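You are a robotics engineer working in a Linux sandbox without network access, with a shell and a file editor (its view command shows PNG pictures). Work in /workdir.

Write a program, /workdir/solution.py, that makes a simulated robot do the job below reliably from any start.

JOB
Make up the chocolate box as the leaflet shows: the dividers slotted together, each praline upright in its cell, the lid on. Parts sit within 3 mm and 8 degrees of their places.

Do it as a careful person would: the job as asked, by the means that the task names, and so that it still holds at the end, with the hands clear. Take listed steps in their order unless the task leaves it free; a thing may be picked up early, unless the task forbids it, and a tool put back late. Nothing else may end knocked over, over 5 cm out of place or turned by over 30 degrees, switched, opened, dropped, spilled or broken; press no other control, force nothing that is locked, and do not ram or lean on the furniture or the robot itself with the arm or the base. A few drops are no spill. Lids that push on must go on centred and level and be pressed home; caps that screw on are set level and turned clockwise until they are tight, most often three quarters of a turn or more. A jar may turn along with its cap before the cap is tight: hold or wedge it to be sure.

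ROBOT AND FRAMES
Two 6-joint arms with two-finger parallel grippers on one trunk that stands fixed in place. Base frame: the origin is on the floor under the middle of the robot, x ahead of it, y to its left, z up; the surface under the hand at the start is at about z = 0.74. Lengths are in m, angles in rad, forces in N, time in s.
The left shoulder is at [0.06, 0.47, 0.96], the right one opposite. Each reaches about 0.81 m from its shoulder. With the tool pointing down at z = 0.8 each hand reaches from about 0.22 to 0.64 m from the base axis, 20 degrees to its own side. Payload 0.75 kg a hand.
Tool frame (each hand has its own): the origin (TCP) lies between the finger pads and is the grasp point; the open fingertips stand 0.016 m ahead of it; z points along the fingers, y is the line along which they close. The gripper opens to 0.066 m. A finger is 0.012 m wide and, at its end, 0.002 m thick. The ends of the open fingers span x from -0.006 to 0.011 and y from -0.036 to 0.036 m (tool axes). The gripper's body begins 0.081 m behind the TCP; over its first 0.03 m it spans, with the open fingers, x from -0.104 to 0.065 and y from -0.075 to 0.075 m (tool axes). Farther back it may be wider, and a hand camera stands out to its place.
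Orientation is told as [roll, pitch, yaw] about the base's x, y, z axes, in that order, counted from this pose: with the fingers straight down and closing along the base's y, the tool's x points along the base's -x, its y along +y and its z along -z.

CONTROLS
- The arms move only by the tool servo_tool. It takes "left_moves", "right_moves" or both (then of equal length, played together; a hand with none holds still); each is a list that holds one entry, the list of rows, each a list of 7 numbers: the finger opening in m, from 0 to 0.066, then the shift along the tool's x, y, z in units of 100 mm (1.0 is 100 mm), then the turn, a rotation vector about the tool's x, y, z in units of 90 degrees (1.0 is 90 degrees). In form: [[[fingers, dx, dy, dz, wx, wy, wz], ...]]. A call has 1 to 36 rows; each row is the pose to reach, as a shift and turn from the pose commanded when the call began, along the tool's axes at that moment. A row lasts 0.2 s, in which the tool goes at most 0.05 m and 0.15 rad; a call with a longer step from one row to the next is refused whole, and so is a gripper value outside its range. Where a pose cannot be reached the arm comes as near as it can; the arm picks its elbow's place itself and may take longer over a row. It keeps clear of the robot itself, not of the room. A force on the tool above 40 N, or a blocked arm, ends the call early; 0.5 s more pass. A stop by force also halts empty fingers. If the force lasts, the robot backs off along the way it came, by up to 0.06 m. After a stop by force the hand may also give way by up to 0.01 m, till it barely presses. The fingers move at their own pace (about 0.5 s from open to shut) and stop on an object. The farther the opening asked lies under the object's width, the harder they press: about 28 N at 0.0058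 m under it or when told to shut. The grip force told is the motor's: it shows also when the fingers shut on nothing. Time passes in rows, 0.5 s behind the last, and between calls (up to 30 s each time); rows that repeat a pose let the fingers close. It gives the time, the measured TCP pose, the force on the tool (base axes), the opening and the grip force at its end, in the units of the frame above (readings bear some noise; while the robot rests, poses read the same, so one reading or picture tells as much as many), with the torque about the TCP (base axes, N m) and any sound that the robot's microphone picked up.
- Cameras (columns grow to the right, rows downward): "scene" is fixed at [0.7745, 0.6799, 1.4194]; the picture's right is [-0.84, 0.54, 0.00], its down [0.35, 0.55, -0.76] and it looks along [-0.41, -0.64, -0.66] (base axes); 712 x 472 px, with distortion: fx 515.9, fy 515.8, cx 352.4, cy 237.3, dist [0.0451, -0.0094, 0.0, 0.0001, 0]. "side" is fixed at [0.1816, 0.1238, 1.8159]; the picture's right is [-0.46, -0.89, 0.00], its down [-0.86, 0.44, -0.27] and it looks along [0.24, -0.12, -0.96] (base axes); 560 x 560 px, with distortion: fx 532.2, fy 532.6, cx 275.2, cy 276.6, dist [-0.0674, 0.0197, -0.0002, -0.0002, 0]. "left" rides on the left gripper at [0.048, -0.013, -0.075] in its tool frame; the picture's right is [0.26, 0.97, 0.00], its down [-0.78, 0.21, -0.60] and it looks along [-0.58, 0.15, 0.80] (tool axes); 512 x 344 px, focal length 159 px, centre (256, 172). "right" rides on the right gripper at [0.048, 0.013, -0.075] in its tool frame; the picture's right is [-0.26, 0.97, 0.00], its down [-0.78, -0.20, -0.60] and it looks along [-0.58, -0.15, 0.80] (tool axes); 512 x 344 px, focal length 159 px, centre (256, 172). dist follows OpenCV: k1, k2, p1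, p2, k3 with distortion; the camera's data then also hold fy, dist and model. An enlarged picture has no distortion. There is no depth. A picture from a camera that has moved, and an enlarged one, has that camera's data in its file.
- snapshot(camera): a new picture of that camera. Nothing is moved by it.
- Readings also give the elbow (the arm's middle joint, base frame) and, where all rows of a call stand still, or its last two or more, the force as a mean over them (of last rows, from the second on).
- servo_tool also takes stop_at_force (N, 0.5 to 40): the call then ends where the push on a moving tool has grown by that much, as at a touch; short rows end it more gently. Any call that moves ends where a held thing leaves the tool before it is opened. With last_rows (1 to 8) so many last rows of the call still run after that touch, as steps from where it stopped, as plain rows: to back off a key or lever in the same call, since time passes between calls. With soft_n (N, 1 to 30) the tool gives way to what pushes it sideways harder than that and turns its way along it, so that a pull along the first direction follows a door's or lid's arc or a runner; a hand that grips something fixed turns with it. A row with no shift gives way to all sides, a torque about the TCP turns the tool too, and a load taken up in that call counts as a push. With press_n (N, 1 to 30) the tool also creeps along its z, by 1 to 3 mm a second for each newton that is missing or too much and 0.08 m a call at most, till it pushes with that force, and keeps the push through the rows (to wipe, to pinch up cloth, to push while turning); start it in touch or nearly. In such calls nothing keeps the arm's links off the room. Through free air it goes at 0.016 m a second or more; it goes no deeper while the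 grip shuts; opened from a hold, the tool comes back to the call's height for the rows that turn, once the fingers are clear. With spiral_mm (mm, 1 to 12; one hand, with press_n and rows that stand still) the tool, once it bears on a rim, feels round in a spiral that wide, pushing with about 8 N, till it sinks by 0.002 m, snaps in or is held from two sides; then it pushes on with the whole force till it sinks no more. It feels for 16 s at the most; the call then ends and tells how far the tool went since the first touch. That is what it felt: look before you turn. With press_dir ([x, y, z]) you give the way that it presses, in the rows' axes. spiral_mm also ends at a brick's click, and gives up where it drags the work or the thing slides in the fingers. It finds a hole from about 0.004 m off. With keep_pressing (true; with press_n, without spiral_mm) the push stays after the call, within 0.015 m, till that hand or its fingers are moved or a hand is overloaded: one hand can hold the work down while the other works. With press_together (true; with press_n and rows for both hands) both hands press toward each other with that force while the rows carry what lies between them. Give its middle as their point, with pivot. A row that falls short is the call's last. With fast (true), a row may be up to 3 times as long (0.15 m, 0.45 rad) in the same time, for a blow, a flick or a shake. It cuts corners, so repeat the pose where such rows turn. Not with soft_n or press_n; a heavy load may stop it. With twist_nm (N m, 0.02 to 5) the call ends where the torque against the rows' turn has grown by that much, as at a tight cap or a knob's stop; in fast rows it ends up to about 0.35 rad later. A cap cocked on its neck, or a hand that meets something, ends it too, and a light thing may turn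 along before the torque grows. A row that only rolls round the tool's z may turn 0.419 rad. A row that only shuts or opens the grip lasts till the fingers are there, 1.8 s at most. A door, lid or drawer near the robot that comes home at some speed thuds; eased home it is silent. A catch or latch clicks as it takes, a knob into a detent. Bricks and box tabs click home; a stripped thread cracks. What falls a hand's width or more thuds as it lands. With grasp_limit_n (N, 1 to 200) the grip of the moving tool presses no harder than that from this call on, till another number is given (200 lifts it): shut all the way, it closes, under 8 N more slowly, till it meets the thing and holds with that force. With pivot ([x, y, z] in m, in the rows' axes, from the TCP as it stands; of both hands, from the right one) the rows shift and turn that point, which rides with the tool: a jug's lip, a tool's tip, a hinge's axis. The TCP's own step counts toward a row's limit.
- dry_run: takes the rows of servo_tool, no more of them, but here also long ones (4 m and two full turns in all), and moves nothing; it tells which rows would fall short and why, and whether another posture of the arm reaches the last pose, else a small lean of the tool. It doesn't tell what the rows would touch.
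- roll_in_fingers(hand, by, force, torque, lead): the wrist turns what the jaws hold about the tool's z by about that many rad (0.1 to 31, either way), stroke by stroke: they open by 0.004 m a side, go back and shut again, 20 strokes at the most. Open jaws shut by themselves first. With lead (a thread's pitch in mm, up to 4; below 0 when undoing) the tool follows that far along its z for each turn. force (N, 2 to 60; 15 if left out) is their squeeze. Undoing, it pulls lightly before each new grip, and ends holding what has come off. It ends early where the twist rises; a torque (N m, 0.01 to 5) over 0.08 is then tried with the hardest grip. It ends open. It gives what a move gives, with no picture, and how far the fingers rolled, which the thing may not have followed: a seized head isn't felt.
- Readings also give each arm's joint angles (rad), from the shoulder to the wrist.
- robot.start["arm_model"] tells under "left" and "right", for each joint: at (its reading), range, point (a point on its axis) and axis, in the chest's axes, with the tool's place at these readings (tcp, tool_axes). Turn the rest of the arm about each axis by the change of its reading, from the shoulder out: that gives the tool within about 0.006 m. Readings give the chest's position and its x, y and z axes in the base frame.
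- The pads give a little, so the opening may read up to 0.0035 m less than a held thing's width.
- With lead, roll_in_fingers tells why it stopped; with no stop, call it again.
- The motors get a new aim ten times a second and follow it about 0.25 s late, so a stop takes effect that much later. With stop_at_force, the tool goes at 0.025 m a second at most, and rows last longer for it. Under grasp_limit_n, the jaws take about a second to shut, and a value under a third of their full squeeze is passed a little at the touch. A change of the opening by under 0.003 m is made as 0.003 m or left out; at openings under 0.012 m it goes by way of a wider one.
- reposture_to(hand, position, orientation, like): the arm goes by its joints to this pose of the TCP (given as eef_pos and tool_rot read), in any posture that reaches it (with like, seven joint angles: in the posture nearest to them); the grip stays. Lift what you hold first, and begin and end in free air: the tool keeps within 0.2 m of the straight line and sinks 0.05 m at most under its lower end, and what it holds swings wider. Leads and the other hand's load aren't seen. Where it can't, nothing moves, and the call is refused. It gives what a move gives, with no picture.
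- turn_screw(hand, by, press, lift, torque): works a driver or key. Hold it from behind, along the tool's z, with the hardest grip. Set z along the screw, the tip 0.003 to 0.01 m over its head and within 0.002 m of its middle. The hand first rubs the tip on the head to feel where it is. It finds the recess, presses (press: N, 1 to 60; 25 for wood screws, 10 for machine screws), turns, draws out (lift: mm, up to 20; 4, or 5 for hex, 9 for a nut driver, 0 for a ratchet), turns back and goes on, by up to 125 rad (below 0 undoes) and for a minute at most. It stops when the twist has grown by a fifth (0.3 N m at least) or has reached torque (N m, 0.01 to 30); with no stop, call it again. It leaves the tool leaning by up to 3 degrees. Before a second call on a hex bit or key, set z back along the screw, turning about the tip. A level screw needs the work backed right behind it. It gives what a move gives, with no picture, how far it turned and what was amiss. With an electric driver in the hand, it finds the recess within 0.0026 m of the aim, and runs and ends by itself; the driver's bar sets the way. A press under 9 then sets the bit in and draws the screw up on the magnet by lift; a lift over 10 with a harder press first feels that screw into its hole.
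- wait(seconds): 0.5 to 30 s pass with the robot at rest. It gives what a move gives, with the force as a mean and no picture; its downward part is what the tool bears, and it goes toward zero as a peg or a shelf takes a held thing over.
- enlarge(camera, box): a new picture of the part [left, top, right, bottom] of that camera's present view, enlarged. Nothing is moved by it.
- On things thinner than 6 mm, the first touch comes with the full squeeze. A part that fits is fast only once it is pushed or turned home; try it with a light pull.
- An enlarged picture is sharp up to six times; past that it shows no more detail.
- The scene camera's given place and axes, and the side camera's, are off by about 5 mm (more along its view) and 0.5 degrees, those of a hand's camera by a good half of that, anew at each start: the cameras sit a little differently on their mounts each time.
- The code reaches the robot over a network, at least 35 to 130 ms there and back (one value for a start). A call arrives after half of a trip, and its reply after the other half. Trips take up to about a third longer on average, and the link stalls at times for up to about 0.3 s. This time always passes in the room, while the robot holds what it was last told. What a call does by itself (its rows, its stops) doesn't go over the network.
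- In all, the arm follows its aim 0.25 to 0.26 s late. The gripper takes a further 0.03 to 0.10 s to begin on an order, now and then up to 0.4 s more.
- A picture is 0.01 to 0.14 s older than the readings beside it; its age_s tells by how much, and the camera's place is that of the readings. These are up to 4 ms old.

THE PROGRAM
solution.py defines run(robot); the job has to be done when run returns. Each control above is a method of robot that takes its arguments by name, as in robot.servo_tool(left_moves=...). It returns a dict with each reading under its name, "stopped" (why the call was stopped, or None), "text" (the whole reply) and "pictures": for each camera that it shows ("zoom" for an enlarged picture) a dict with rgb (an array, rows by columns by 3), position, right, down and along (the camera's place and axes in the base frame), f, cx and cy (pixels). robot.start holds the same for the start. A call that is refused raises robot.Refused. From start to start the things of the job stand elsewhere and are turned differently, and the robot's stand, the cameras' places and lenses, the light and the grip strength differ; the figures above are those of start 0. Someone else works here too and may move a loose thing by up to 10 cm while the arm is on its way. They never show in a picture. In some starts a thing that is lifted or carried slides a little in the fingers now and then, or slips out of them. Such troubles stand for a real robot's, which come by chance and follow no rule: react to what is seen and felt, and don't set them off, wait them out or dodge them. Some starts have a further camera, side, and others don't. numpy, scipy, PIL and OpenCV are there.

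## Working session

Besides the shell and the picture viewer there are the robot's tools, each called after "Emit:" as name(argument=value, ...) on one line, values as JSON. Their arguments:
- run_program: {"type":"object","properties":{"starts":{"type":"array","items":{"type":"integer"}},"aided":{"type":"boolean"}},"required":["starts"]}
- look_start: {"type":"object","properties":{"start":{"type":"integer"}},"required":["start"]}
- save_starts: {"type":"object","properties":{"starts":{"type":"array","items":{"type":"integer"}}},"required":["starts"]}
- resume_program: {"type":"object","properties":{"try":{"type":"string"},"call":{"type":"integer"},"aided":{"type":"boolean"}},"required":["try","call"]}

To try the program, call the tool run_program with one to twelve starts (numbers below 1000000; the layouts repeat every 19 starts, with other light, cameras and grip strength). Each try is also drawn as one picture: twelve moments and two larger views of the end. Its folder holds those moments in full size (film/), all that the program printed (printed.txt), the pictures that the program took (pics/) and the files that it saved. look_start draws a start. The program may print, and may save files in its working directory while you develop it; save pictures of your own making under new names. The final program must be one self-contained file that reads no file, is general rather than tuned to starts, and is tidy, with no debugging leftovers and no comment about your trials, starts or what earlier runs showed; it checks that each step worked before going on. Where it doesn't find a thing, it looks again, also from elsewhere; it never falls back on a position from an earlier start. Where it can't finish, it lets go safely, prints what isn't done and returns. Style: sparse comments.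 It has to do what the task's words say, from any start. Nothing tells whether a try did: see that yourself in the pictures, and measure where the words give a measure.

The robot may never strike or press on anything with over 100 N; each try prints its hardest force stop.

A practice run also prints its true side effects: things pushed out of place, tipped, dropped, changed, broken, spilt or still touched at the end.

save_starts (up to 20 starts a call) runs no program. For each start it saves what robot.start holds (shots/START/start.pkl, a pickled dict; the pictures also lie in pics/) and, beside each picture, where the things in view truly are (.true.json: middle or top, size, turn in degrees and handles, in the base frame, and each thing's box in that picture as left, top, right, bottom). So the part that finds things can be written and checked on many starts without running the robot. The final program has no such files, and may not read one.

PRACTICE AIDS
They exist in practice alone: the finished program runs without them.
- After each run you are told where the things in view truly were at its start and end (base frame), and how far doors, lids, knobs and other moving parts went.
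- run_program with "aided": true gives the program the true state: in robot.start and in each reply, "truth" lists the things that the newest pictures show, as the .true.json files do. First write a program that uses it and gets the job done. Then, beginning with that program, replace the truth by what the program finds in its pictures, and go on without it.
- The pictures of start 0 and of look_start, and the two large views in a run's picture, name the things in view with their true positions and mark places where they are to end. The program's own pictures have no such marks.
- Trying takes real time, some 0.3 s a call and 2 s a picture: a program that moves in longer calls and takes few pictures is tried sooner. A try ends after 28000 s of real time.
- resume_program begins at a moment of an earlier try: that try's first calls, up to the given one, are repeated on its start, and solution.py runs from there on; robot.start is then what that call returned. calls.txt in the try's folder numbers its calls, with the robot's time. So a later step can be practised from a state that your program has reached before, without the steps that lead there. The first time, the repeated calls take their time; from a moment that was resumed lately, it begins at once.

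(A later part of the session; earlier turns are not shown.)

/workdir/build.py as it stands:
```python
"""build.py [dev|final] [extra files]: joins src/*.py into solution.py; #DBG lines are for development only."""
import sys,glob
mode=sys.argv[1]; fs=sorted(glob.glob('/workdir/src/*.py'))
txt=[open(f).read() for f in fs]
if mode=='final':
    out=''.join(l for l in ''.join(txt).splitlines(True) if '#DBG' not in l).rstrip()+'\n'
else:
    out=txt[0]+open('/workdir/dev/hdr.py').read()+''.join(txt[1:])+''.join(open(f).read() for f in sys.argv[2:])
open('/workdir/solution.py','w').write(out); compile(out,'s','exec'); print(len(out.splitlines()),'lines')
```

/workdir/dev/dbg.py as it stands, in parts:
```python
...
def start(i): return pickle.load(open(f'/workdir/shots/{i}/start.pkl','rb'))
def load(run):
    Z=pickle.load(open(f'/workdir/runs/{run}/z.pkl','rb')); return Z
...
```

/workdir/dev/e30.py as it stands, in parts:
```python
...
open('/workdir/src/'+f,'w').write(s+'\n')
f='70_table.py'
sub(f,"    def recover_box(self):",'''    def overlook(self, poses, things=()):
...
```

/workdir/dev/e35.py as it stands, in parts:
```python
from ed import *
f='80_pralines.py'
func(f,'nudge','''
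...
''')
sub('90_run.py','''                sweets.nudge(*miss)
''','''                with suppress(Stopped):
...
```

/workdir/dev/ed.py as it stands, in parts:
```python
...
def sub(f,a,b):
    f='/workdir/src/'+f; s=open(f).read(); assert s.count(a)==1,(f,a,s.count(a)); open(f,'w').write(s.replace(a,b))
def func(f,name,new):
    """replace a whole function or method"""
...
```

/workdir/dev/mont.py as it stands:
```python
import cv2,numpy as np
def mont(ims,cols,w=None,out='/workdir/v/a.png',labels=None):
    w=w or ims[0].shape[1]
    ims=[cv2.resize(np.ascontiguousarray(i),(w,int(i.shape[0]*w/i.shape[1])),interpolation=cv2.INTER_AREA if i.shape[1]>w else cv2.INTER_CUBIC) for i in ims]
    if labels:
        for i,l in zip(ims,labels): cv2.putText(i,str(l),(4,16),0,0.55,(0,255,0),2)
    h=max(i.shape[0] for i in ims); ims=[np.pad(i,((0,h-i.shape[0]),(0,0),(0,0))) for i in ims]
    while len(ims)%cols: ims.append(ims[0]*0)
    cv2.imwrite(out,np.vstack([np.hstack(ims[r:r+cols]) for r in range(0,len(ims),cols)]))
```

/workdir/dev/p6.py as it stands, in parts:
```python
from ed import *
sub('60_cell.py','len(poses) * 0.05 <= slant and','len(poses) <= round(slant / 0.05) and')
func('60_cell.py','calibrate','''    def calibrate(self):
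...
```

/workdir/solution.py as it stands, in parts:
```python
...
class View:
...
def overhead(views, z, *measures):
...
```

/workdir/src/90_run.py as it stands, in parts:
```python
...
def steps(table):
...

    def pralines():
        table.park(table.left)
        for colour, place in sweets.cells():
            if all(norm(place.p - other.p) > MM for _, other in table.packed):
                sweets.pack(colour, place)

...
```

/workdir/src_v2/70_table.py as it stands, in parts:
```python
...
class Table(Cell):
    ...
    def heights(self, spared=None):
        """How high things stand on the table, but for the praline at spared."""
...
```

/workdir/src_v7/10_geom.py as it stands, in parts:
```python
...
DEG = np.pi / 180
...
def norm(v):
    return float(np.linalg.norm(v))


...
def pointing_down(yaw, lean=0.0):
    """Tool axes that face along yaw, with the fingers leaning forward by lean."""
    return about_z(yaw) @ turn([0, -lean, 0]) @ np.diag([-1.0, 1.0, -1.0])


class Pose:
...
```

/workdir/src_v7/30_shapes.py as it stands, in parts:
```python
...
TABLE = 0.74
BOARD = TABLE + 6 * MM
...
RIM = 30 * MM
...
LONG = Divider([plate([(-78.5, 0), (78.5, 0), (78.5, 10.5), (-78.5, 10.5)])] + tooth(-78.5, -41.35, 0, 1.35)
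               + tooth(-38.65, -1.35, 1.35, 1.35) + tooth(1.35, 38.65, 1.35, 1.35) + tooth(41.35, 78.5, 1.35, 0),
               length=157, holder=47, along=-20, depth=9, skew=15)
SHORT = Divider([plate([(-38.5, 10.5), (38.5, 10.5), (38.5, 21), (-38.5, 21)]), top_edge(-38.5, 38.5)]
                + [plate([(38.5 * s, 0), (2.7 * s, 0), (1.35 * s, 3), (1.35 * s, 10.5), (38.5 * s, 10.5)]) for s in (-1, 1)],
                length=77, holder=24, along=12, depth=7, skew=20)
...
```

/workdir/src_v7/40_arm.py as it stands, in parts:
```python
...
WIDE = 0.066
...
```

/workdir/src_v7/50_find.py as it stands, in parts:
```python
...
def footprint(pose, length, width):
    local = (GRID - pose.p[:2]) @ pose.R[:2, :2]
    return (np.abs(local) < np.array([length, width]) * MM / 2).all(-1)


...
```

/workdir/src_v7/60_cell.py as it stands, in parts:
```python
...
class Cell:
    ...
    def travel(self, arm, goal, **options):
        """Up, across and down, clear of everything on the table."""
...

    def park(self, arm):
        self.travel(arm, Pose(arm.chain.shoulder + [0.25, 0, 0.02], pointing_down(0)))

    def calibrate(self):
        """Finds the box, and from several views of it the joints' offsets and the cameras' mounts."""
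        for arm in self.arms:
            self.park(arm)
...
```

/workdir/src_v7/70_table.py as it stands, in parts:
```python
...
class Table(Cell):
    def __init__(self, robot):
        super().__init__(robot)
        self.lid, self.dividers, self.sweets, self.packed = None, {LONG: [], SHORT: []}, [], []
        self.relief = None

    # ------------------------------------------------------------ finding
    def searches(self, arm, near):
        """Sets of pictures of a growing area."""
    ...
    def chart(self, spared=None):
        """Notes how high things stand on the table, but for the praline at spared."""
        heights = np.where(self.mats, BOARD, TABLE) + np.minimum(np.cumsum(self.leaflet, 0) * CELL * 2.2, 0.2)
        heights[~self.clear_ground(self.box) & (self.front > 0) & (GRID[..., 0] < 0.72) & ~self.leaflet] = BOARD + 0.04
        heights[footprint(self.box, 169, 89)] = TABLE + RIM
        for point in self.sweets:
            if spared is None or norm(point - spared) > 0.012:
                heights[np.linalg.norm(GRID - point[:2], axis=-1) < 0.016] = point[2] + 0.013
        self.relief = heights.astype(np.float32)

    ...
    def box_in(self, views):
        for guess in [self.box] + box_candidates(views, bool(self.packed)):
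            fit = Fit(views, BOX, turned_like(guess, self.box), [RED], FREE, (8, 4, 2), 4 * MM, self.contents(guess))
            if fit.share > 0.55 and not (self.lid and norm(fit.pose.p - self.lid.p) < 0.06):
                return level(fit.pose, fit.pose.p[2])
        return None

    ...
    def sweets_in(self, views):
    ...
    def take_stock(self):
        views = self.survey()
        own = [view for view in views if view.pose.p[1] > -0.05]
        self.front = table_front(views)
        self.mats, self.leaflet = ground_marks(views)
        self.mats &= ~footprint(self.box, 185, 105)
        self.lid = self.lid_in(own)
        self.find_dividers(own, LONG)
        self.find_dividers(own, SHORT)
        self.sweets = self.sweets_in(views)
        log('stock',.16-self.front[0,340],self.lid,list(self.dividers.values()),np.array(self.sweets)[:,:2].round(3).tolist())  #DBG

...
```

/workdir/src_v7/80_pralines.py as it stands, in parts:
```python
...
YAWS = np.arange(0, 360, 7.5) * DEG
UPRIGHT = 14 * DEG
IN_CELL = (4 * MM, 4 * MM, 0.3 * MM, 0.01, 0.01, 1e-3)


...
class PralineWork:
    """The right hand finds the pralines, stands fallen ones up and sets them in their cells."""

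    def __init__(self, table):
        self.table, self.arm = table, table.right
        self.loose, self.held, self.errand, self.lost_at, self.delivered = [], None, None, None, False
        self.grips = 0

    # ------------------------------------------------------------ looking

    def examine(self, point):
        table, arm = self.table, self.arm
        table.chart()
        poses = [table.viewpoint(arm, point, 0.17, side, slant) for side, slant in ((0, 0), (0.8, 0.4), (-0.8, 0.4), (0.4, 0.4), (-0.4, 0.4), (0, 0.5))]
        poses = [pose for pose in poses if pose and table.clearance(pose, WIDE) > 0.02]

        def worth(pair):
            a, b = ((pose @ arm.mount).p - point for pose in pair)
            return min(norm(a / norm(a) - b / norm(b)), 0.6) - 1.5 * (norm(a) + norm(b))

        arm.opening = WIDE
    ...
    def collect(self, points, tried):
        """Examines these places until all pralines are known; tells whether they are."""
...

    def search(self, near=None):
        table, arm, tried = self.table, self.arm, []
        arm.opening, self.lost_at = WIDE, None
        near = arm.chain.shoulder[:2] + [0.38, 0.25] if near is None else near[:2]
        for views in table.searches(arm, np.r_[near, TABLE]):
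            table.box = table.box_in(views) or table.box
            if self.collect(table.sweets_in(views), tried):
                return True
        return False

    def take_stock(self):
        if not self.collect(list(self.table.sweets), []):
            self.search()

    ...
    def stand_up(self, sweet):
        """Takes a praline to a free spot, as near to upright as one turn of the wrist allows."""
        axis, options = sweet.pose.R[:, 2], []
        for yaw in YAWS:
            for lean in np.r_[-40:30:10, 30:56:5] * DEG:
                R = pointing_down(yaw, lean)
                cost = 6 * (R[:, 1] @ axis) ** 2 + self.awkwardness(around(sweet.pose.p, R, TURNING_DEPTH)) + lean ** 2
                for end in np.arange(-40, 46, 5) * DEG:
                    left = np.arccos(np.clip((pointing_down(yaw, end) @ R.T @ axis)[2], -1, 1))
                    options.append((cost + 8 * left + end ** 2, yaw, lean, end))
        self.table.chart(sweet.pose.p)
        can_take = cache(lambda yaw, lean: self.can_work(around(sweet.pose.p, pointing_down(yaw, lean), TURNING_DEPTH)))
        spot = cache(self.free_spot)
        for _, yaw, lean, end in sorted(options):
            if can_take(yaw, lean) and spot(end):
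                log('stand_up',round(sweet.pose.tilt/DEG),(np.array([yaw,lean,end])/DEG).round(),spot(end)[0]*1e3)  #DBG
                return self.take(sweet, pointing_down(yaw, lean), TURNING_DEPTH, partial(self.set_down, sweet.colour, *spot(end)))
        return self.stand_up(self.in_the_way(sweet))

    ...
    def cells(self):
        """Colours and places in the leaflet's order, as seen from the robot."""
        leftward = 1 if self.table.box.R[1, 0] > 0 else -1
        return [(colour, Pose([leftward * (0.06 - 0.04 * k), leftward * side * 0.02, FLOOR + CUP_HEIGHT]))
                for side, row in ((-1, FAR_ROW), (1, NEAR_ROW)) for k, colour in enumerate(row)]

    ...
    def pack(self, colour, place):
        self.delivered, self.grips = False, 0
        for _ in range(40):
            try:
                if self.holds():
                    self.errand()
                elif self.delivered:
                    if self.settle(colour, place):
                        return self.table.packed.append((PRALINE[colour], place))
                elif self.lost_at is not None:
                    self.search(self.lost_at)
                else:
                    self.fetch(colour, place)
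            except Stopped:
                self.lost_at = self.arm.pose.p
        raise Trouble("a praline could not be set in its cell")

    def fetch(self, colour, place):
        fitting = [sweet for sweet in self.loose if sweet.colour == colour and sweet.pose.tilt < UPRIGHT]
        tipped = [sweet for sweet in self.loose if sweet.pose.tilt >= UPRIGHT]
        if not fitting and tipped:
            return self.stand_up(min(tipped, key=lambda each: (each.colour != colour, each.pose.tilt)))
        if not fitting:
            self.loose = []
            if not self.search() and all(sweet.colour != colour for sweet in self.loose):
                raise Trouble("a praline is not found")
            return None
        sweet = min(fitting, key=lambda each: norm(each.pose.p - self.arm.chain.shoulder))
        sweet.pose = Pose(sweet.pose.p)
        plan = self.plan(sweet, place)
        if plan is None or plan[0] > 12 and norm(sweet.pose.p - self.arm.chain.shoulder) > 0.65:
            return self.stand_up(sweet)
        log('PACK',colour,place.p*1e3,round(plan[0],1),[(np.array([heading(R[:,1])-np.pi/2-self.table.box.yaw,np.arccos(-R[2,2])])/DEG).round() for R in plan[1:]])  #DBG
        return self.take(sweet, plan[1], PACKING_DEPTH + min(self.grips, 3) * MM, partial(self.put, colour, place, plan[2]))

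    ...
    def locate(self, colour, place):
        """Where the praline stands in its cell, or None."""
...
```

View /workdir/runs/035_start125/film.png

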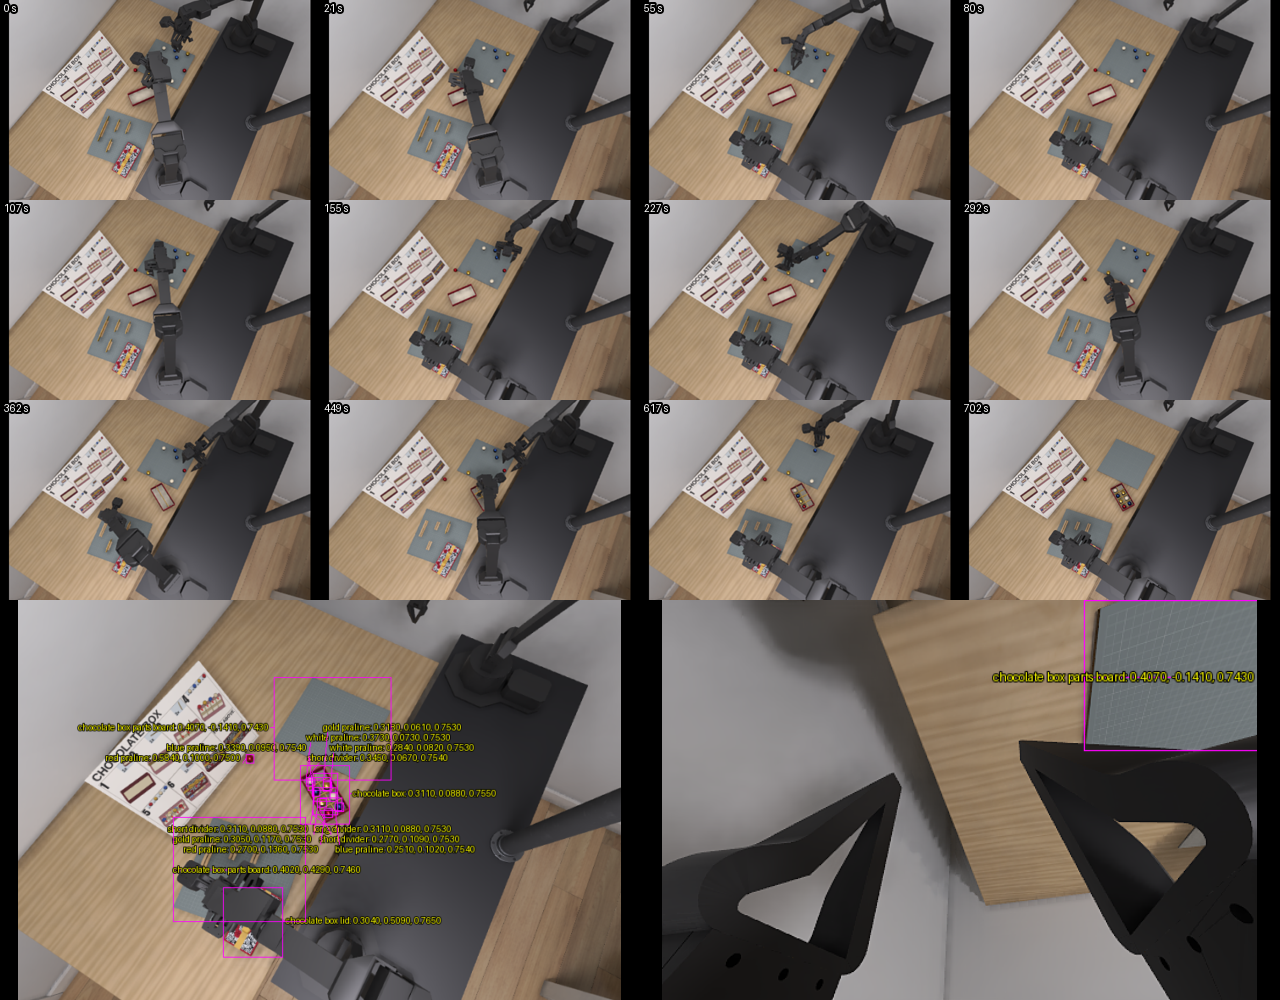

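```bash
cd /workdir/dev && cat > e36.py <<'EOF'
from ed import *
f='80_pralines.py'
sub(f,'"""The right hand finds the pralines, stands fallen ones up and sets them in their cells."""','"""Finds the pralines, stands fallen ones up and sets them in their cells."""')
sub(f,'''    # ------------------------------------------------------------ looking

    def examine(self, point):
        table, arm = self.table, self.arm
''','''    def choose_hand(self, point):
        """The right hand, unless the point lies over on the left one's side."""
        self.arm, other = self.table.arms if point[1] > LEFT_SIDE else self.table.arms[::-1]
        self.table.park(other)
        return self.arm

    # ------------------------------------------------------------ looking

    def examine(self, point):
        table, arm = self.table, self.choose_hand(point)
''')
sub(f,"UPRIGHT = 14 * DEG\n","UPRIGHT = 14 * DEG\nLEFT_SIDE = 0.04\n")
func(f,'search','''
    def search(self, near=None):
        table, tried = self.table, []
        near = np.r_[table.right.chain.shoulder[:2] + [0.38, 0.25] if near is None else near[:2], TABLE]
        arm = self.choose_hand(near)
        arm.opening, self.lost_at = WIDE, None
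        for views in table.searches(arm, near):
            table.box = table.box_in(views) or table.box
            if self.collect(table.sweets_in(views), tried):
                return True
            self.choose_hand(near)
        return False
''')
sub(f,'''                    self.search(self.lost_at)
''','''                    self.delivered = not self.search(self.lost_at) and self.locate(colour, place) is not None
''')
sub(f,'''        axis, options = sweet.pose.R[:, 2], []
''','''        axis, options = sweet.pose.R[:, 2], []
        self.choose_hand(sweet.pose.p)
''')
sub(f,'''        sweet = min(fitting, key=lambda each: norm(each.pose.p - self.arm.chain.shoulder))
        sweet.pose = Pose(sweet.pose.p)
''','''        sweet = min(fitting, key=lambda each: norm(each.pose.p - self.table.right.chain.shoulder))
        sweet.pose = Pose(sweet.pose.p)
        self.choose_hand(sweet.pose.p)
''')
f='60_cell.py'
func(f,'park','''
    def park(self, arm):
        pose = Pose(arm.chain.shoulder + [0.25, 0, 0.02], pointing_down(0))
        if norm(pose.p - arm.pose.p) > 0.03:
            self.travel(arm, pose)
''')
f='70_table.py'
sub(f,'''        heights[footprint(self.box, 169, 89)] = TABLE + RIM
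''','''        for pose in self.holders:
            heights[footprint(pose, 110, 36) & self.mats] = BOARD + 0.04
        heights[footprint(self.box, 169, 89)] = TABLE + RIM
''')
sub(f,'''        self.sweets = self.sweets_in(views)
''','''        self.holders = self.dividers[LONG] + self.dividers[SHORT]
        self.sweets = self.sweets_in(views)
''')
sub(f,"        self.relief = None\n","        self.holders, self.relief = [], None\n")
f='90_run.py'
sub(f,'''    def pralines():
        table.park(table.left)
''','''    def pralines():
''')
EOF
PYTHONPATH=. python3 e36.py && cat > x13.py <<'EOF'
LEFT_SIDE=-0.11
EOF
cd .. && python3 build.py dev dev/x13.py
```

```text
2224 lines
```

Emit:
run_program(starts=[125,132,129,121,122,117], aided=true)

```text
start 125: the program ran to its end; ended at 782 s after 628 calls; force stops 0; side effects: none; picture: runs/036_start125/film.png
truly, at the start (base frame, m): chocolate box middle [0.428, 0.139, 0.755], turned -126.0 degrees; long divider middle [0.517, 0.431, 0.756], turned -79.0 degrees; short divider middle [0.433, 0.496, 0.756], turned -79.0 degrees; short divider middle [0.455, 0.378, 0.756], turned -79.0 degrees; short divider middle [0.393, 0.356, 0.756], turned -79.0 degrees; red praline middle [0.558, 0.011, 0.754], turned -88.0 degrees; gold praline middle [0.312, -0.265, 0.756], turned -143.0 degrees; blue praline middle [0.399, -0.248, 0.757], turned 4.0 degrees; white praline middle [0.31, -0.035, 0.756], turned 141.0 degrees; blue praline middle [0.363, -0.205, 0.757], turned -176.0 degrees; white praline middle [0.473, -0.224, 0.756], turned -6.0 degrees; gold praline middle [0.472, -0.013, 0.756], turned 63.0 degrees; red praline middle [0.274, -0.144, 0.756], turned 13.0 degrees; chocolate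 box lid middle [0.303, 0.51, 0.765], turned 91.0 degrees; chocolate box parts board middle [0.407, -0.141, 0.743], turned -88.0 degrees; chocolate box parts board middle [0.4, 0.429, 0.746], turned -79.0 degrees
truly, at the end (base frame, m): chocolate box middle [0.315, 0.076, 0.755], turned 150.0 degrees; long divider middle [0.316, 0.076, 0.753], turned -30.0 degrees; short divider middle [0.351, 0.056, 0.754], turned 59.0 degrees; short divider middle [0.316, 0.076, 0.753], turned 60.0 degrees; short divider middle [0.281, 0.096, 0.753], turned 60.0 degrees; red praline middle [0.358, 0.028, 0.753], turned -73.0 degrees; gold praline middle [0.308, 0.103, 0.753], turned -126.0 degrees; blue praline middle [0.254, 0.088, 0.754], turned 79.0 degrees; white praline middle [0.29, 0.068, 0.753], turned 125.0 degrees; blue praline middle [0.343, 0.083, 0.754], turned -162.0 degrees; white praline middle [0.378, 0.063, 0.753], turned 8.0 degrees; gold praline middle [0.324, 0.048, 0.753], turned 46.0 degrees; red praline middle [0.274, 0.124, 0.753], turned 13.0 degrees; chocolate box lid middle [0.315, 0.076, 0.776], turned -30.0 degrees; chocolate box parts board middle [0.403, 0.429, 0.746], turned -79.0 degrees; chocolate box parts board middle [0.407, -0.141, 0.743], turned -88.0 degrees
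The chocolate box is made up.

start 132: the program ran to its end; ended at 1067 s after 779 calls; force stops 0; side effects: none; picture: runs/036_start132/film.png
truly, at the start (base frame, m): chocolate box middle [0.489, 0.163, 0.755], turned 78.0 degrees; long divider middle [0.556, 0.431, 0.756], turned -89.0 degrees; short divider middle [0.484, 0.509, 0.756], turned -89.0 degrees; short divider middle [0.487, 0.389, 0.756], turned -89.0 degrees; short divider middle [0.422, 0.378, 0.756], turned -89.0 degrees; red praline middle [0.383, -0.045, 0.756], turned 37.0 degrees; gold praline middle [0.434, -0.232, 0.756], turned 74.0 degrees; blue praline middle [0.53, -0.025, 0.757], turned 117.0 degrees; white praline middle [0.469, -0.028, 0.756], turned -58.0 degrees; blue praline middle [0.322, 0.029, 0.75], turned -91.0 degrees; white praline middle [0.333, -0.275, 0.756], turned 135.0 degrees; gold praline middle [0.557, -0.154, 0.756], turned -17.0 degrees; red praline middle [0.443, 0.01, 0.75], turned 117.0 degrees; chocolate box lid middle [0.34, 0.374, 0.765], turned -101.0 degrees; chocolate box parts board middle [0.423, -0.144, 0.743], turned -91.0 degrees; chocolate box parts board middle [0.441, 0.448, 0.746], turned -89.0 degrees
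truly, at the end (base frame, m): chocolate box middle [0.358, 0.087, 0.755], turned 149.0 degrees; long divider middle [0.358, 0.087, 0.753], turned -31.0 degrees; short divider middle [0.324, 0.108, 0.753], turned -121.0 degrees; short divider middle [0.358, 0.087, 0.753], turned 59.0 degrees; short divider middle [0.392, 0.066, 0.753], turned 59.0 degrees; red praline middle [0.318, 0.134, 0.753], turned 96.0 degrees; gold praline middle [0.352, 0.115, 0.753], turned 101.0 degrees; blue praline middle [0.385, 0.093, 0.754], turned 147.0 degrees; white praline middle [0.331, 0.079, 0.753], turned -74.0 degrees; blue praline middle [0.297, 0.102, 0.754], turned 103.0 degrees; white praline middle [0.42, 0.073, 0.753], turned 120.0 degrees; gold praline middle [0.366, 0.061, 0.753], turned 13.0 degrees; red praline middle [0.4, 0.039, 0.753], turned 89.0 degrees; chocolate box lid middle [0.358, 0.087, 0.776], turned -31.0 degrees; chocolate box parts board middle [0.436, 0.448, 0.746], turned -89.0 degrees; chocolate box parts board middle [0.423, -0.144, 0.743], turned -91.0 degrees
The chocolate box is made up.

start 129: the program ran to its end; ended at 645 s after 505 calls; force stops 0; side effects: none; picture: runs/036_start129/film.png
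truly, at the start (base frame, m): chocolate box middle [0.475, 0.146, 0.755], turned -54.0 degrees; long divider middle [0.563, 0.42, 0.756], turned -90.0 degrees; short divider middle [0.493, 0.5, 0.756], turned -90.0 degrees; short divider middle [0.493, 0.38, 0.756], turned -90.0 degrees; short divider middle [0.428, 0.37, 0.756], turned -90.0 degrees; red praline middle [0.454, -0.141, 0.756], turned -175.0 degrees; gold praline middle [0.516, -0.061, 0.756], turned -81.0 degrees; blue praline middle [0.473, -0.265, 0.757], turned 0.0 degrees; white praline middle [0.429, -0.269, 0.756], turned -166.0 degrees; blue praline middle [0.345, -0.084, 0.757], turned -169.0 degrees; white praline middle [0.567, -0.067, 0.756], turned -76.0 degrees; gold praline middle [0.314, 0.015, 0.752], turned 179.0 degrees; red praline middle [0.411, 0.004, 0.754], turned -44.0 degrees; chocolate box lid middle [0.35, 0.44, 0.765], turned -90.0 degrees; chocolate box parts board middle [0.448, 0.44, 0.746], turned -90.0 degrees; chocolate box parts board middle [0.429, -0.145, 0.743], turned -91.0 degrees
truly, at the end (base frame, m): chocolate box middle [0.345, 0.094, 0.755], turned -46.0 degrees; long divider middle [0.345, 0.095, 0.754], turned -46.0 degrees; short divider middle [0.318, 0.123, 0.754], turned -136.0 degrees; short divider middle [0.345, 0.094, 0.753], turned 44.0 degrees; short divider middle [0.373, 0.065, 0.753], turned 44.0 degrees; red praline middle [0.316, 0.151, 0.753], turned -116.0 degrees; gold praline middle [0.346, 0.122, 0.753], turned -52.0 degrees; blue praline middle [0.372, 0.093, 0.754], turned 14.0 degrees; white praline middle [0.402, 0.066, 0.753], turned -152.0 degrees; blue praline middle [0.289, 0.124, 0.754], turned 176.0 degrees; white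 praline middle [0.567, -0.067, 0.756], turned -76.0 degrees; gold praline middle [0.314, 0.015, 0.752], turned 179.0 degrees; red praline middle [0.411, 0.004, 0.754], turned -44.0 degrees; chocolate box lid middle [0.35, 0.44, 0.765], turned -90.0 degrees; chocolate box parts board middle [0.448, 0.44, 0.746], turned -90.0 degrees; chocolate box parts board middle [0.429, -0.145, 0.743], turned -91.0 degrees
Stopped: a praline is out of reach. Not done: the pralines, checking the filling, the lid.

start 121: the program ran to its end; ended at 671 s after 491 calls; force stops 0; side effects: none; picture: runs/036_start121/film.png
truly, at the start (base frame, m): chocolate box middle [0.497, 0.159, 0.755], turned -170.0 degrees; long divider middle [0.563, 0.4, 0.756], turned -89.0 degrees; short divider middle [0.492, 0.48, 0.756], turned -89.0 degrees; short divider middle [0.493, 0.36, 0.756], turned -89.0 degrees; short divider middle [0.428, 0.349, 0.756], turned -89.0 degrees; red praline middle [0.461, -0.217, 0.756], turned -42.0 degrees; gold praline middle [0.275, -0.088, 0.752], turned 93.0 degrees; blue praline middle [0.625, -0.021, 0.75], turned -8.0 degrees; white praline middle [0.558, -0.093, 0.756], turned 44.0 degrees; blue praline middle [0.404, -0.15, 0.757], turned -157.0 degrees; white praline middle [0.518, -0.24, 0.756], turned -8.0 degrees; gold praline middle [0.303, -0.133, 0.756], turned -149.0 degrees; red praline middle [0.486, -0.09, 0.756], turned -13.0 degrees; chocolate box lid middle [0.323, 0.502, 0.764], turned 88.0 degrees; chocolate box parts board middle [0.45, -0.163, 0.743], turned -87.0 degrees
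truly, at the end (base frame, m): chocolate box middle [0.36, 0.071, 0.755], turned 149.0 degrees; long divider middle [0.36, 0.071, 0.753], turned -31.0 degrees; short divider middle [0.36, 0.072, 0.753], turned 60.0 degrees; short divider middle [0.394, 0.051, 0.754], turned 59.0 degrees; short divider middle [0.326, 0.092, 0.754], turned 60.0 degrees; red praline middle [0.318, 0.12, 0.753], turned 1.0 degrees; gold praline middle [0.275, -0.088, 0.752], turned 93.0 degrees; blue praline middle [0.625, -0.021, 0.75], turned -8.0 degrees; white praline middle [0.558, -0.093, 0.756], turned 44.0 degrees; blue praline middle [0.387, 0.079, 0.754], turned -141.0 degrees; white praline middle [0.421, 0.059, 0.753], turned 6.0 degrees; gold praline middle [0.353, 0.099, 0.753], turned -165.0 degrees; red praline middle [0.486, -0.09, 0.756], turned -13.0 degrees; chocolate box lid middle [0.322, 0.502, 0.764], turned 88.0 degrees; chocolate box parts board middle [0.447, 0.419, 0.746], turned -89.0 degrees; chocolate box parts board middle [0.45, -0.163, 0.743], turned -87.0 degrees
Stopped: a praline is out of reach. Not done: the pralines, checking the filling, the lid.

start 122: the program ran to its end; ended at 821 s after 657 calls; force stops 0; side effects: none; picture: runs/036_start122/film.png
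truly, at the start (base frame, m): chocolate box middle [0.507, 0.097, 0.755], turned -91.0 degrees; long divider middle [0.557, 0.42, 0.756], turned -80.0 degrees; short divider middle [0.475, 0.487, 0.756], turned -80.0 degrees; short divider middle [0.495, 0.368, 0.756], turned -80.0 degrees; short divider middle [0.433, 0.348, 0.756], turned -80.0 degrees; red praline middle [0.596, -0.017, 0.754], turned 32.0 degrees; gold praline middle [0.523, -0.171, 0.756], turned 20.0 degrees; blue praline middle [0.292, -0.057, 0.757], turned 137.0 degrees; white praline middle [0.322, -0.096, 0.756], turned -87.0 degrees; blue praline middle [0.568, -0.212, 0.757], turned 167.0 degrees; white praline middle [0.325, -0.231, 0.756], turned 178.0 degrees; gold praline middle [0.366, -0.046, 0.756], turned -95.0 degrees; red praline middle [0.393, -0.205, 0.756], turned 65.0 degrees; chocolate box lid middle [0.364, 0.332, 0.765], turned 91.0 degrees; chocolate box parts board middle [0.453, -0.168, 0.743], turned -83.0 degrees; chocolate box parts board middle [0.441, 0.42, 0.746], turned -80.0 degrees
truly, at the end (base frame, m): chocolate box middle [0.368, 0.062, 0.755], turned -29.0 degrees; long divider middle [0.368, 0.062, 0.753], turned -28.0 degrees; short divider middle [0.368, 0.062, 0.753], turned 62.0 degrees; short divider middle [0.334, 0.081, 0.753], turned 62.0 degrees; short divider middle [0.404, 0.043, 0.753], turned 61.0 degrees; gold praline middle [0.376, 0.036, 0.753], turned 50.0 degrees; blue praline middle [0.395, 0.069, 0.754], turned -147.0 degrees; white praline middle [0.341, 0.054, 0.753], turned -100.0 degrees; blue praline middle [0.306, 0.073, 0.754], turned -132.0 degrees; gold praline middle [0.361, 0.09, 0.753], turned -19.0 degrees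; red praline middle [0.325, 0.108, 0.753], turned 111.0 degrees; chocolate box lid middle [0.367, 0.062, 0.776], turned 151.0 degrees; chocolate box parts board middle [0.445, 0.42, 0.746], turned -80.0 degrees; chocolate box parts board middle [0.453, -0.168, 0.743], turned -83.0 degrees
The chocolate box is made up.

start 117: the program ran to its end; ended at 1018 s after 790 calls; force stops 0; side effects: none; picture: runs/036_start117/film.png
truly, at the start (base frame, m): chocolate box middle [0.515, 0.122, 0.755], turned 157.0 degrees; long divider middle [0.574, 0.383, 0.756], turned -86.0 degrees; short divider middle [0.498, 0.457, 0.756], turned -86.0 degrees; short divider middle [0.507, 0.338, 0.756], turned -86.0 degrees; short divider middle [0.443, 0.323, 0.756], turned -86.0 degrees; red praline middle [0.27, -0.236, 0.751], turned 93.0 degrees; gold praline middle [0.491, -0.261, 0.756], turned 99.0 degrees; blue praline middle [0.329, -0.06, 0.757], turned -133.0 degrees; white praline middle [0.466, -0.023, 0.75], turned -46.0 degrees; blue praline middle [0.56, -0.239, 0.757], turned 115.0 degrees; white praline middle [0.394, -0.108, 0.756], turned 106.0 degrees; gold praline middle [0.41, -0.236, 0.756], turned -143.0 degrees; red praline middle [0.367, -0.323, 0.756], turned 58.0 degrees; chocolate box lid middle [0.36, 0.387, 0.765], turned -86.0 degrees; chocolate box parts board middle [0.451, -0.198, 0.743], turned -95.0 degrees
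truly, at the end (base frame, m): chocolate box middle [0.363, 0.061, 0.755], turned 150.0 degrees; long divider middle [0.363, 0.061, 0.753], turned -30.0 degrees; short divider middle [0.363, 0.06, 0.753], turned 60.0 degrees; short divider middle [0.328, 0.081, 0.753], turned 61.0 degrees; short divider middle [0.398, 0.041, 0.753], turned 61.0 degrees; red praline middle [0.406, 0.013, 0.753], turned 135.0 degrees; gold praline middle [0.371, 0.033, 0.753], turned 130.0 degrees; blue praline middle [0.39, 0.068, 0.754], turned -58.0 degrees; white praline middle [0.336, 0.053, 0.753], turned 151.0 degrees; blue praline middle [0.302, 0.071, 0.754], turned 176.0 degrees; white praline middle [0.424, 0.049, 0.753], turned 151.0 degrees; gold praline middle [0.356, 0.089, 0.753], turned -134.0 degrees; red praline middle [0.321, 0.108, 0.753], turned 89.0 degrees; chocolate box lid middle [0.363, 0.061, 0.776], turned -30.0 degrees; chocolate box parts board middle [0.459, 0.394, 0.746], turned -86.0 degrees; chocolate box parts board middle [0.451, -0.198, 0.743], turned -95.0 degrees
The chocolate box is made up.
```

```bash
cd /workdir && for s in 125 132 122 117; do echo == $s; grep 'PACK\|LANDED\|stand_up\|STOP\|NUDGE\|squared' runs/036_start$s/log.txt | cut -c1-150; done; cd dev; cat > e37.py <<'EOF'
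from ed import *
f='80_pralines.py'
func(f,'choose_hand','''
    def choose_hand(self, point):
        """The right hand, unless the point is a stretch for it and nearer to the left one."""
        to_left, to_right = (norm((point - arm.chain.shoulder)[:2]) for arm in self.table.arms)
        self.arm, other = self.table.arms if to_right > max(to_left, 0.68) else self.table.arms[::-1]
        self.table.park(other)
        return self.arm
''')
sub(f,"LEFT_SIDE = 0.04\n","")
EOF
PYTHONPATH=. python3 e37.py
```

```text
== 125
PACK 1 [-60.   20.   14.2] 4.3 [array([120.,  25.]), array([120.,  25.])]
  LANDED 1 129 [ 0.46 -0.23  0.11] 0.68 64 ('TRUE', ([0.4, 0.9], 0), [-1, 0, 0])
PACK 2 [-20.   20.   14.2] 4.0 [array([90., 20.]), array([105.,  20.])]
  LANDED 2 134 [ 0.16 -0.55  0.06] 0.74 67 ('TRUE', ([0.4, -0.2], 0), [-1, 0, 0])
PACK 3 [20.  20.  14.2] 3.5 [array([75., 20.]), array([90., 20.])]
  LANDED 3 139 [-0.01  0.97  0.  ] 0.34 40 ('TRUE', ([0.7, 0.1], 0), [-1, 0, 0])
PACK 4 [60.  20.  14.2] 3.9 [array([60., 20.]), array([75., 20.])]
  LANDED 4 144 [0.52 0.17 0.18] 0.69 59 ('TRUE', ([1.5, -0.3], 0), [-1, 0, 0])
PACK 3 [-60.  -20.   14.2] 3.9 [array([60., 15.]), array([-225.,   15.])]
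  LANDED 3 149 [ 0.71 -1.07  0.02] 0.39 47 ('TRUE', ([1.3, -0.5], 0), [-1, 0, 0])
PACK 4 [-20.  -20.   14.2] 1.8 [array([-30.,   5.]), array([-45.,   5.])]
  LANDED 4 154 [1.63 0.37 0.15] 0.83 81 ('TRUE', ([2.4, 0.5], 0), [-1, 0, 0])
PACK 2 [ 20.  -20.   14.2] 3.3 [array([-15.,  20.]), array([-30.,  20.])]
  LANDED 2 159 [ 1.38  0.24 -0.01] 0.75 59 ('TRUE', ([1.9, 0.4], 0), [-1, 0, 0])
stand_up 23 [285.  45.  30.] [406. 214. 740.]
PACK 1 [ 60.  -20.   14.2] 2.0 [array([0., 5.]), array([-45.,   5.])]
  LANDED 1 167 [0.2  0.63 0.14] 0.68 73 ('TRUE', ([0.9, 1.2], 0), [-1, 0, 0])
== 132
PACK 1 [ 60.  -20.   14.2] 3.0 [array([-209.,   15.]), array([-150.,   15.])]
  LANDED 1 152 [0.64 0.55 0.05] 0.64 58 ('TRUE', ([-0.3, -0.4], 0), [0, -1, 0])
PACK 2 [ 20.  -20.   14.2] 4.6 [array([-119.,   30.]), array([-90.,  30.])]
  LANDED 2 157 [ 0.23 -0.1   0.23] 0.81 70 ('TRUE', ([-0.2, 0.3], 0), [0, -1, 0])
PACK 3 [-20.  -20.   14.2] 5.0 [array([-194.,   30.]), array([-165.,   30.])]
  LANDED 3 162 [ 1.74  1.27 -0.03] 0.44 34 ('TRUE', ([0.7, 1.6], 0), [0, -1, 0])
PACK 4 [-60.  -20.   14.2] 4.9 [array([-89.,  30.]), array([-105.,   30.])]
  LANDED 4 167 [0.85 0.13 0.2 ] 0.68 52 ('TRUE', ([0.4, 1.0], 0), [0, -1, 0])
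stand_up 131 [262.  10. -40.] [432. 234. 740.]
stand_up 94 [ 22.  45. -40.] [432. 234. 740.]
PACK 3 [60.  20.  14.2] 2.2 [array([-179.,    0.]), array([-225.,    0.])]
  LANDED 3 178 [ 1.33 -0.86 -0.  ] 0.38 44 ('TRUE', ([1.0, -1.3], 0), [0, -1, 0])
PACK 4 [20.  20.  14.2] 3.5 [array([-194.,   20.]), array([-210.,   20.])]
  LANDED 4 183 [-0.34  0.09  0.18] 0.83 70 ('TRUE', ([-0.3, -0.2], 0), [0, 0, 0])
PACK 2 [-20.   20.   14.2] 3.1 [array([-120.,   15.]), array([-90.,  15.])]
  LANDED 2 188 [ 0.27 -1.1  -0.06] 0.75 57 ('TRUE', ([0.7, -1.2], 0), [0, 0, 0])
stand_up 17 [292.  10.  25.] [432. 234. 740.]
PACK 1 [-60.   20.   14.2] 2.0 [array([-179.,    5.]), array([-225.,    5.])]
STOP left stopped in row 4 (left hand): the held thing left the tool; the commanded pose is now the measured one [ 1.6 -1.6 -1. ] 934.3 <[431.3 231.2 
stand_up 20 [330.  10. -10.] [432. 234. 740.]
PACK 1 [-60.   20.   14.2] 2.0 [array([-179.,    5.]), array([-225.,    5.])]
  LANDED 1 203 [-0.14 -0.91  0.2 ] 0.68 71 ('TRUE', ([-0.6, -0.1], 0), [0, 0, 0])
== 122
PACK 1 [ 60.  -20.   14.2] 4.3 [array([-121.,   25.]), array([-75.,  25.])]
  LANDED 1 125 [-0.25  0.63  0.09] 0.73 62 ('TRUE', ([-0.3, -0.3], 0), [0, 0, 0])
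PACK 2 [ 20.  -20.   14.2] 2.9 [array([-211.,   10.]), array([-135.,   10.])]
  LANDED 2 130 [-0.33 -0.86  0.04] 0.67 63 ('TRUE', ([-0.2, -1.0], 0), [0, 0, 0])
PACK 3 [-20.  -20.   14.2] 2.3 [array([-211.,    5.]), array([-135.,    5.])]
  LANDED 3 135 [-0.76  0.42  0.07] 0.32 40 ('TRUE', ([-0.1, 0.7], 0), [0, 0, 0])
PACK 4 [-60.  -20.   14.2] 4.3 [array([-91.,  25.]), array([-105.,   25.])]
  LANDED 4 140 [-0.03 -0.12  0.21] 0.71 58 ('TRUE', ([0.1, 0.0], 0), [0, 0, 0])
PACK 3 [60.  20.  14.2] 3.3 [array([-121.,   15.]), array([-420.,   15.])]
  LANDED 3 145 [-0.44  0.37 -0.01] 0.47 51 ('TRUE', ([-0.1, -0.0], 0), [0, 0, 0])
PACK 4 [20.  20.  14.2] 3.1 [array([-211.,   15.]), array([-225.,   15.])]
  LANDED 4 150 [-0.21 -0.58  0.08] 0.78 63 ('TRUE', ([-0.4, 0.2], 0), [0, 0, 0])
PACK 2 [-20.   20.   14.2] 2.8 [array([-121.,   10.]), array([-90.,  10.])]
  LANDED 2 155 [ 0.16 -0.11  0.02] 0.7 60 ('TRUE', ([-0.2, -0.4], 0), [0, 0, 0])
stand_up 22 [322.  50.  45.] [454. 638. 740.]
PACK 1 [-60.   20.   14.2] 2.0 [array([-136.,    5.]), array([-225.,    5.])]
  LANDED 1 163 [-0.24 -1.36  0.09] 0.75 89 ('TRUE', ([0.4, -1.9], 0), [0, 0, 0])
== 117
PACK 1 [ 60.  -20.   14.2] 4.2 [array([-104.,   25.]), array([-75.,  25.])]
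  LANDED 1 133 [-0.46  0.12  0.04] 0.71 54 ('TRUE', ([-1.1, -0.7], 0), [-1, 0, 0])
PACK 2 [ 20.  -20.   14.2] 3.7 [array([-119.,   20.]), array([-90.,  20.])]
PACK 2 [ 20.  -20.   14.2] 4.0 [array([-86.,  25.]), array([-90.,  25.])]
  LANDED 2 144 [ 0.46 -0.5   0.06] 0.74 67 ('TRUE', ([-0.5, -1.0], 0), [-1, 0, 0])
PACK 3 [-20.  -20.   14.2] 2.7 [array([-209.,   10.]), array([-135.,   10.])]
  LANDED 3 149 [-0.25 -0.53  0.  ] 0.33 38 ('TRUE', ([-1.0, 0.5], 0), [-1, 0, 0])
PACK 4 [-60.  -20.   14.2] 4.4 [array([-209.,   25.]), array([-165.,   25.])]
  LANDED 4 154 [1.7  0.54 0.22] 0.77 67 ('TRUE', ([0.4, 0.8], 0), [0, 0, 0])
PACK 3 [60.  20.  14.2] 3.2 [array([-119.,   10.]), array([-60.,  10.])]
  LANDED 3 159 [-1.01  1.33  0.01] 0.3 35 ('TRUE', ([-1.5, 1.0], 0), [0, 0, 0])
stand_up 178 [315.  35. -40.] [406. 178. 740.]
stand_up 75 [  0.  35. -40.] [406. 178. 740.]
PACK 4 [20.  20.  14.2] 2.0 [array([-194.,    5.]), array([-225.,    5.])]
PACK 4 [20.  20.  14.2] 1.8 [array([-195.,    5.]), array([-225.,    5.])]
  LANDED 4 179 [ 0.27 -0.49  0.16] 0.85 73 ('TRUE', ([0.9, -0.1], 0), [0, 0, 0])
PACK 2 [-20.   20.   14.2] 2.7 [array([-120.,   10.]), array([-90.,  10.])]
  LANDED 2 184 [-0.42  0.14 -0.04] 0.77 67 ('TRUE', ([0.6, 0.0], 0), [0, 0, 1])
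stand_up 126 [  0.   0. -40.] [ 484. -414.  740.]
stand_up 74 [ 38.  35. -40.] [ 484. -414.  740.]
PACK 1 [-60.   20.   14.2] 3.3 [array([-136.,   10.]), array([-120.,   10.])]
  LANDED 1 195 [-0.15  0.45  0.23] 0.67 68 ('TRUE', ([0.3, 0.1], 0), [0, 0, 1])
```

```bash
cd /workdir && ls shots | tr '\n' ' '; python3 build.py dev && cat > dev/tb.py <<'EOF'
import sys,pickle,glob; sys.path.insert(0,'/workdir')
import solution as S, numpy as np, cv2
from mont import mont
S.GRID=np.dstack(np.meshgrid(np.arange(0.1, 1.0, .006), np.arange(-1.0, 1.0, .006), indexing="ij"))
ims=[];labs=[]
for s in range(19):
    f=f'/workdir/shots/{s}/start.pkl'
    try: st=pickle.load(open(f,'rb'))
    except Exception as e: continue
    views=[S.View(st['pictures'][n]) for n in ('scene','side') if n in st['pictures']]
    im=np.dstack(S.overhead(views,S.TABLE,*[lambda rgb,k=k: rgb[...,k] for k in range(3)])).clip(0,255).astype(np.uint8)
    for y in (-.6,0,.6): im[:,int((y+1)/.006)]=(255,0,0)
    ims.append(np.ascontiguousarray(im[::-1,::-1])); labs.append(str(s))
mont(ims,4,334,'/workdir/v/a.png',labs)
EOF
cd dev && python3 tb.py
```

```text
0 1 10 11 12 13 14 15 16 17 18 2 3 4 5 6 7 8 9 2223 lines
```

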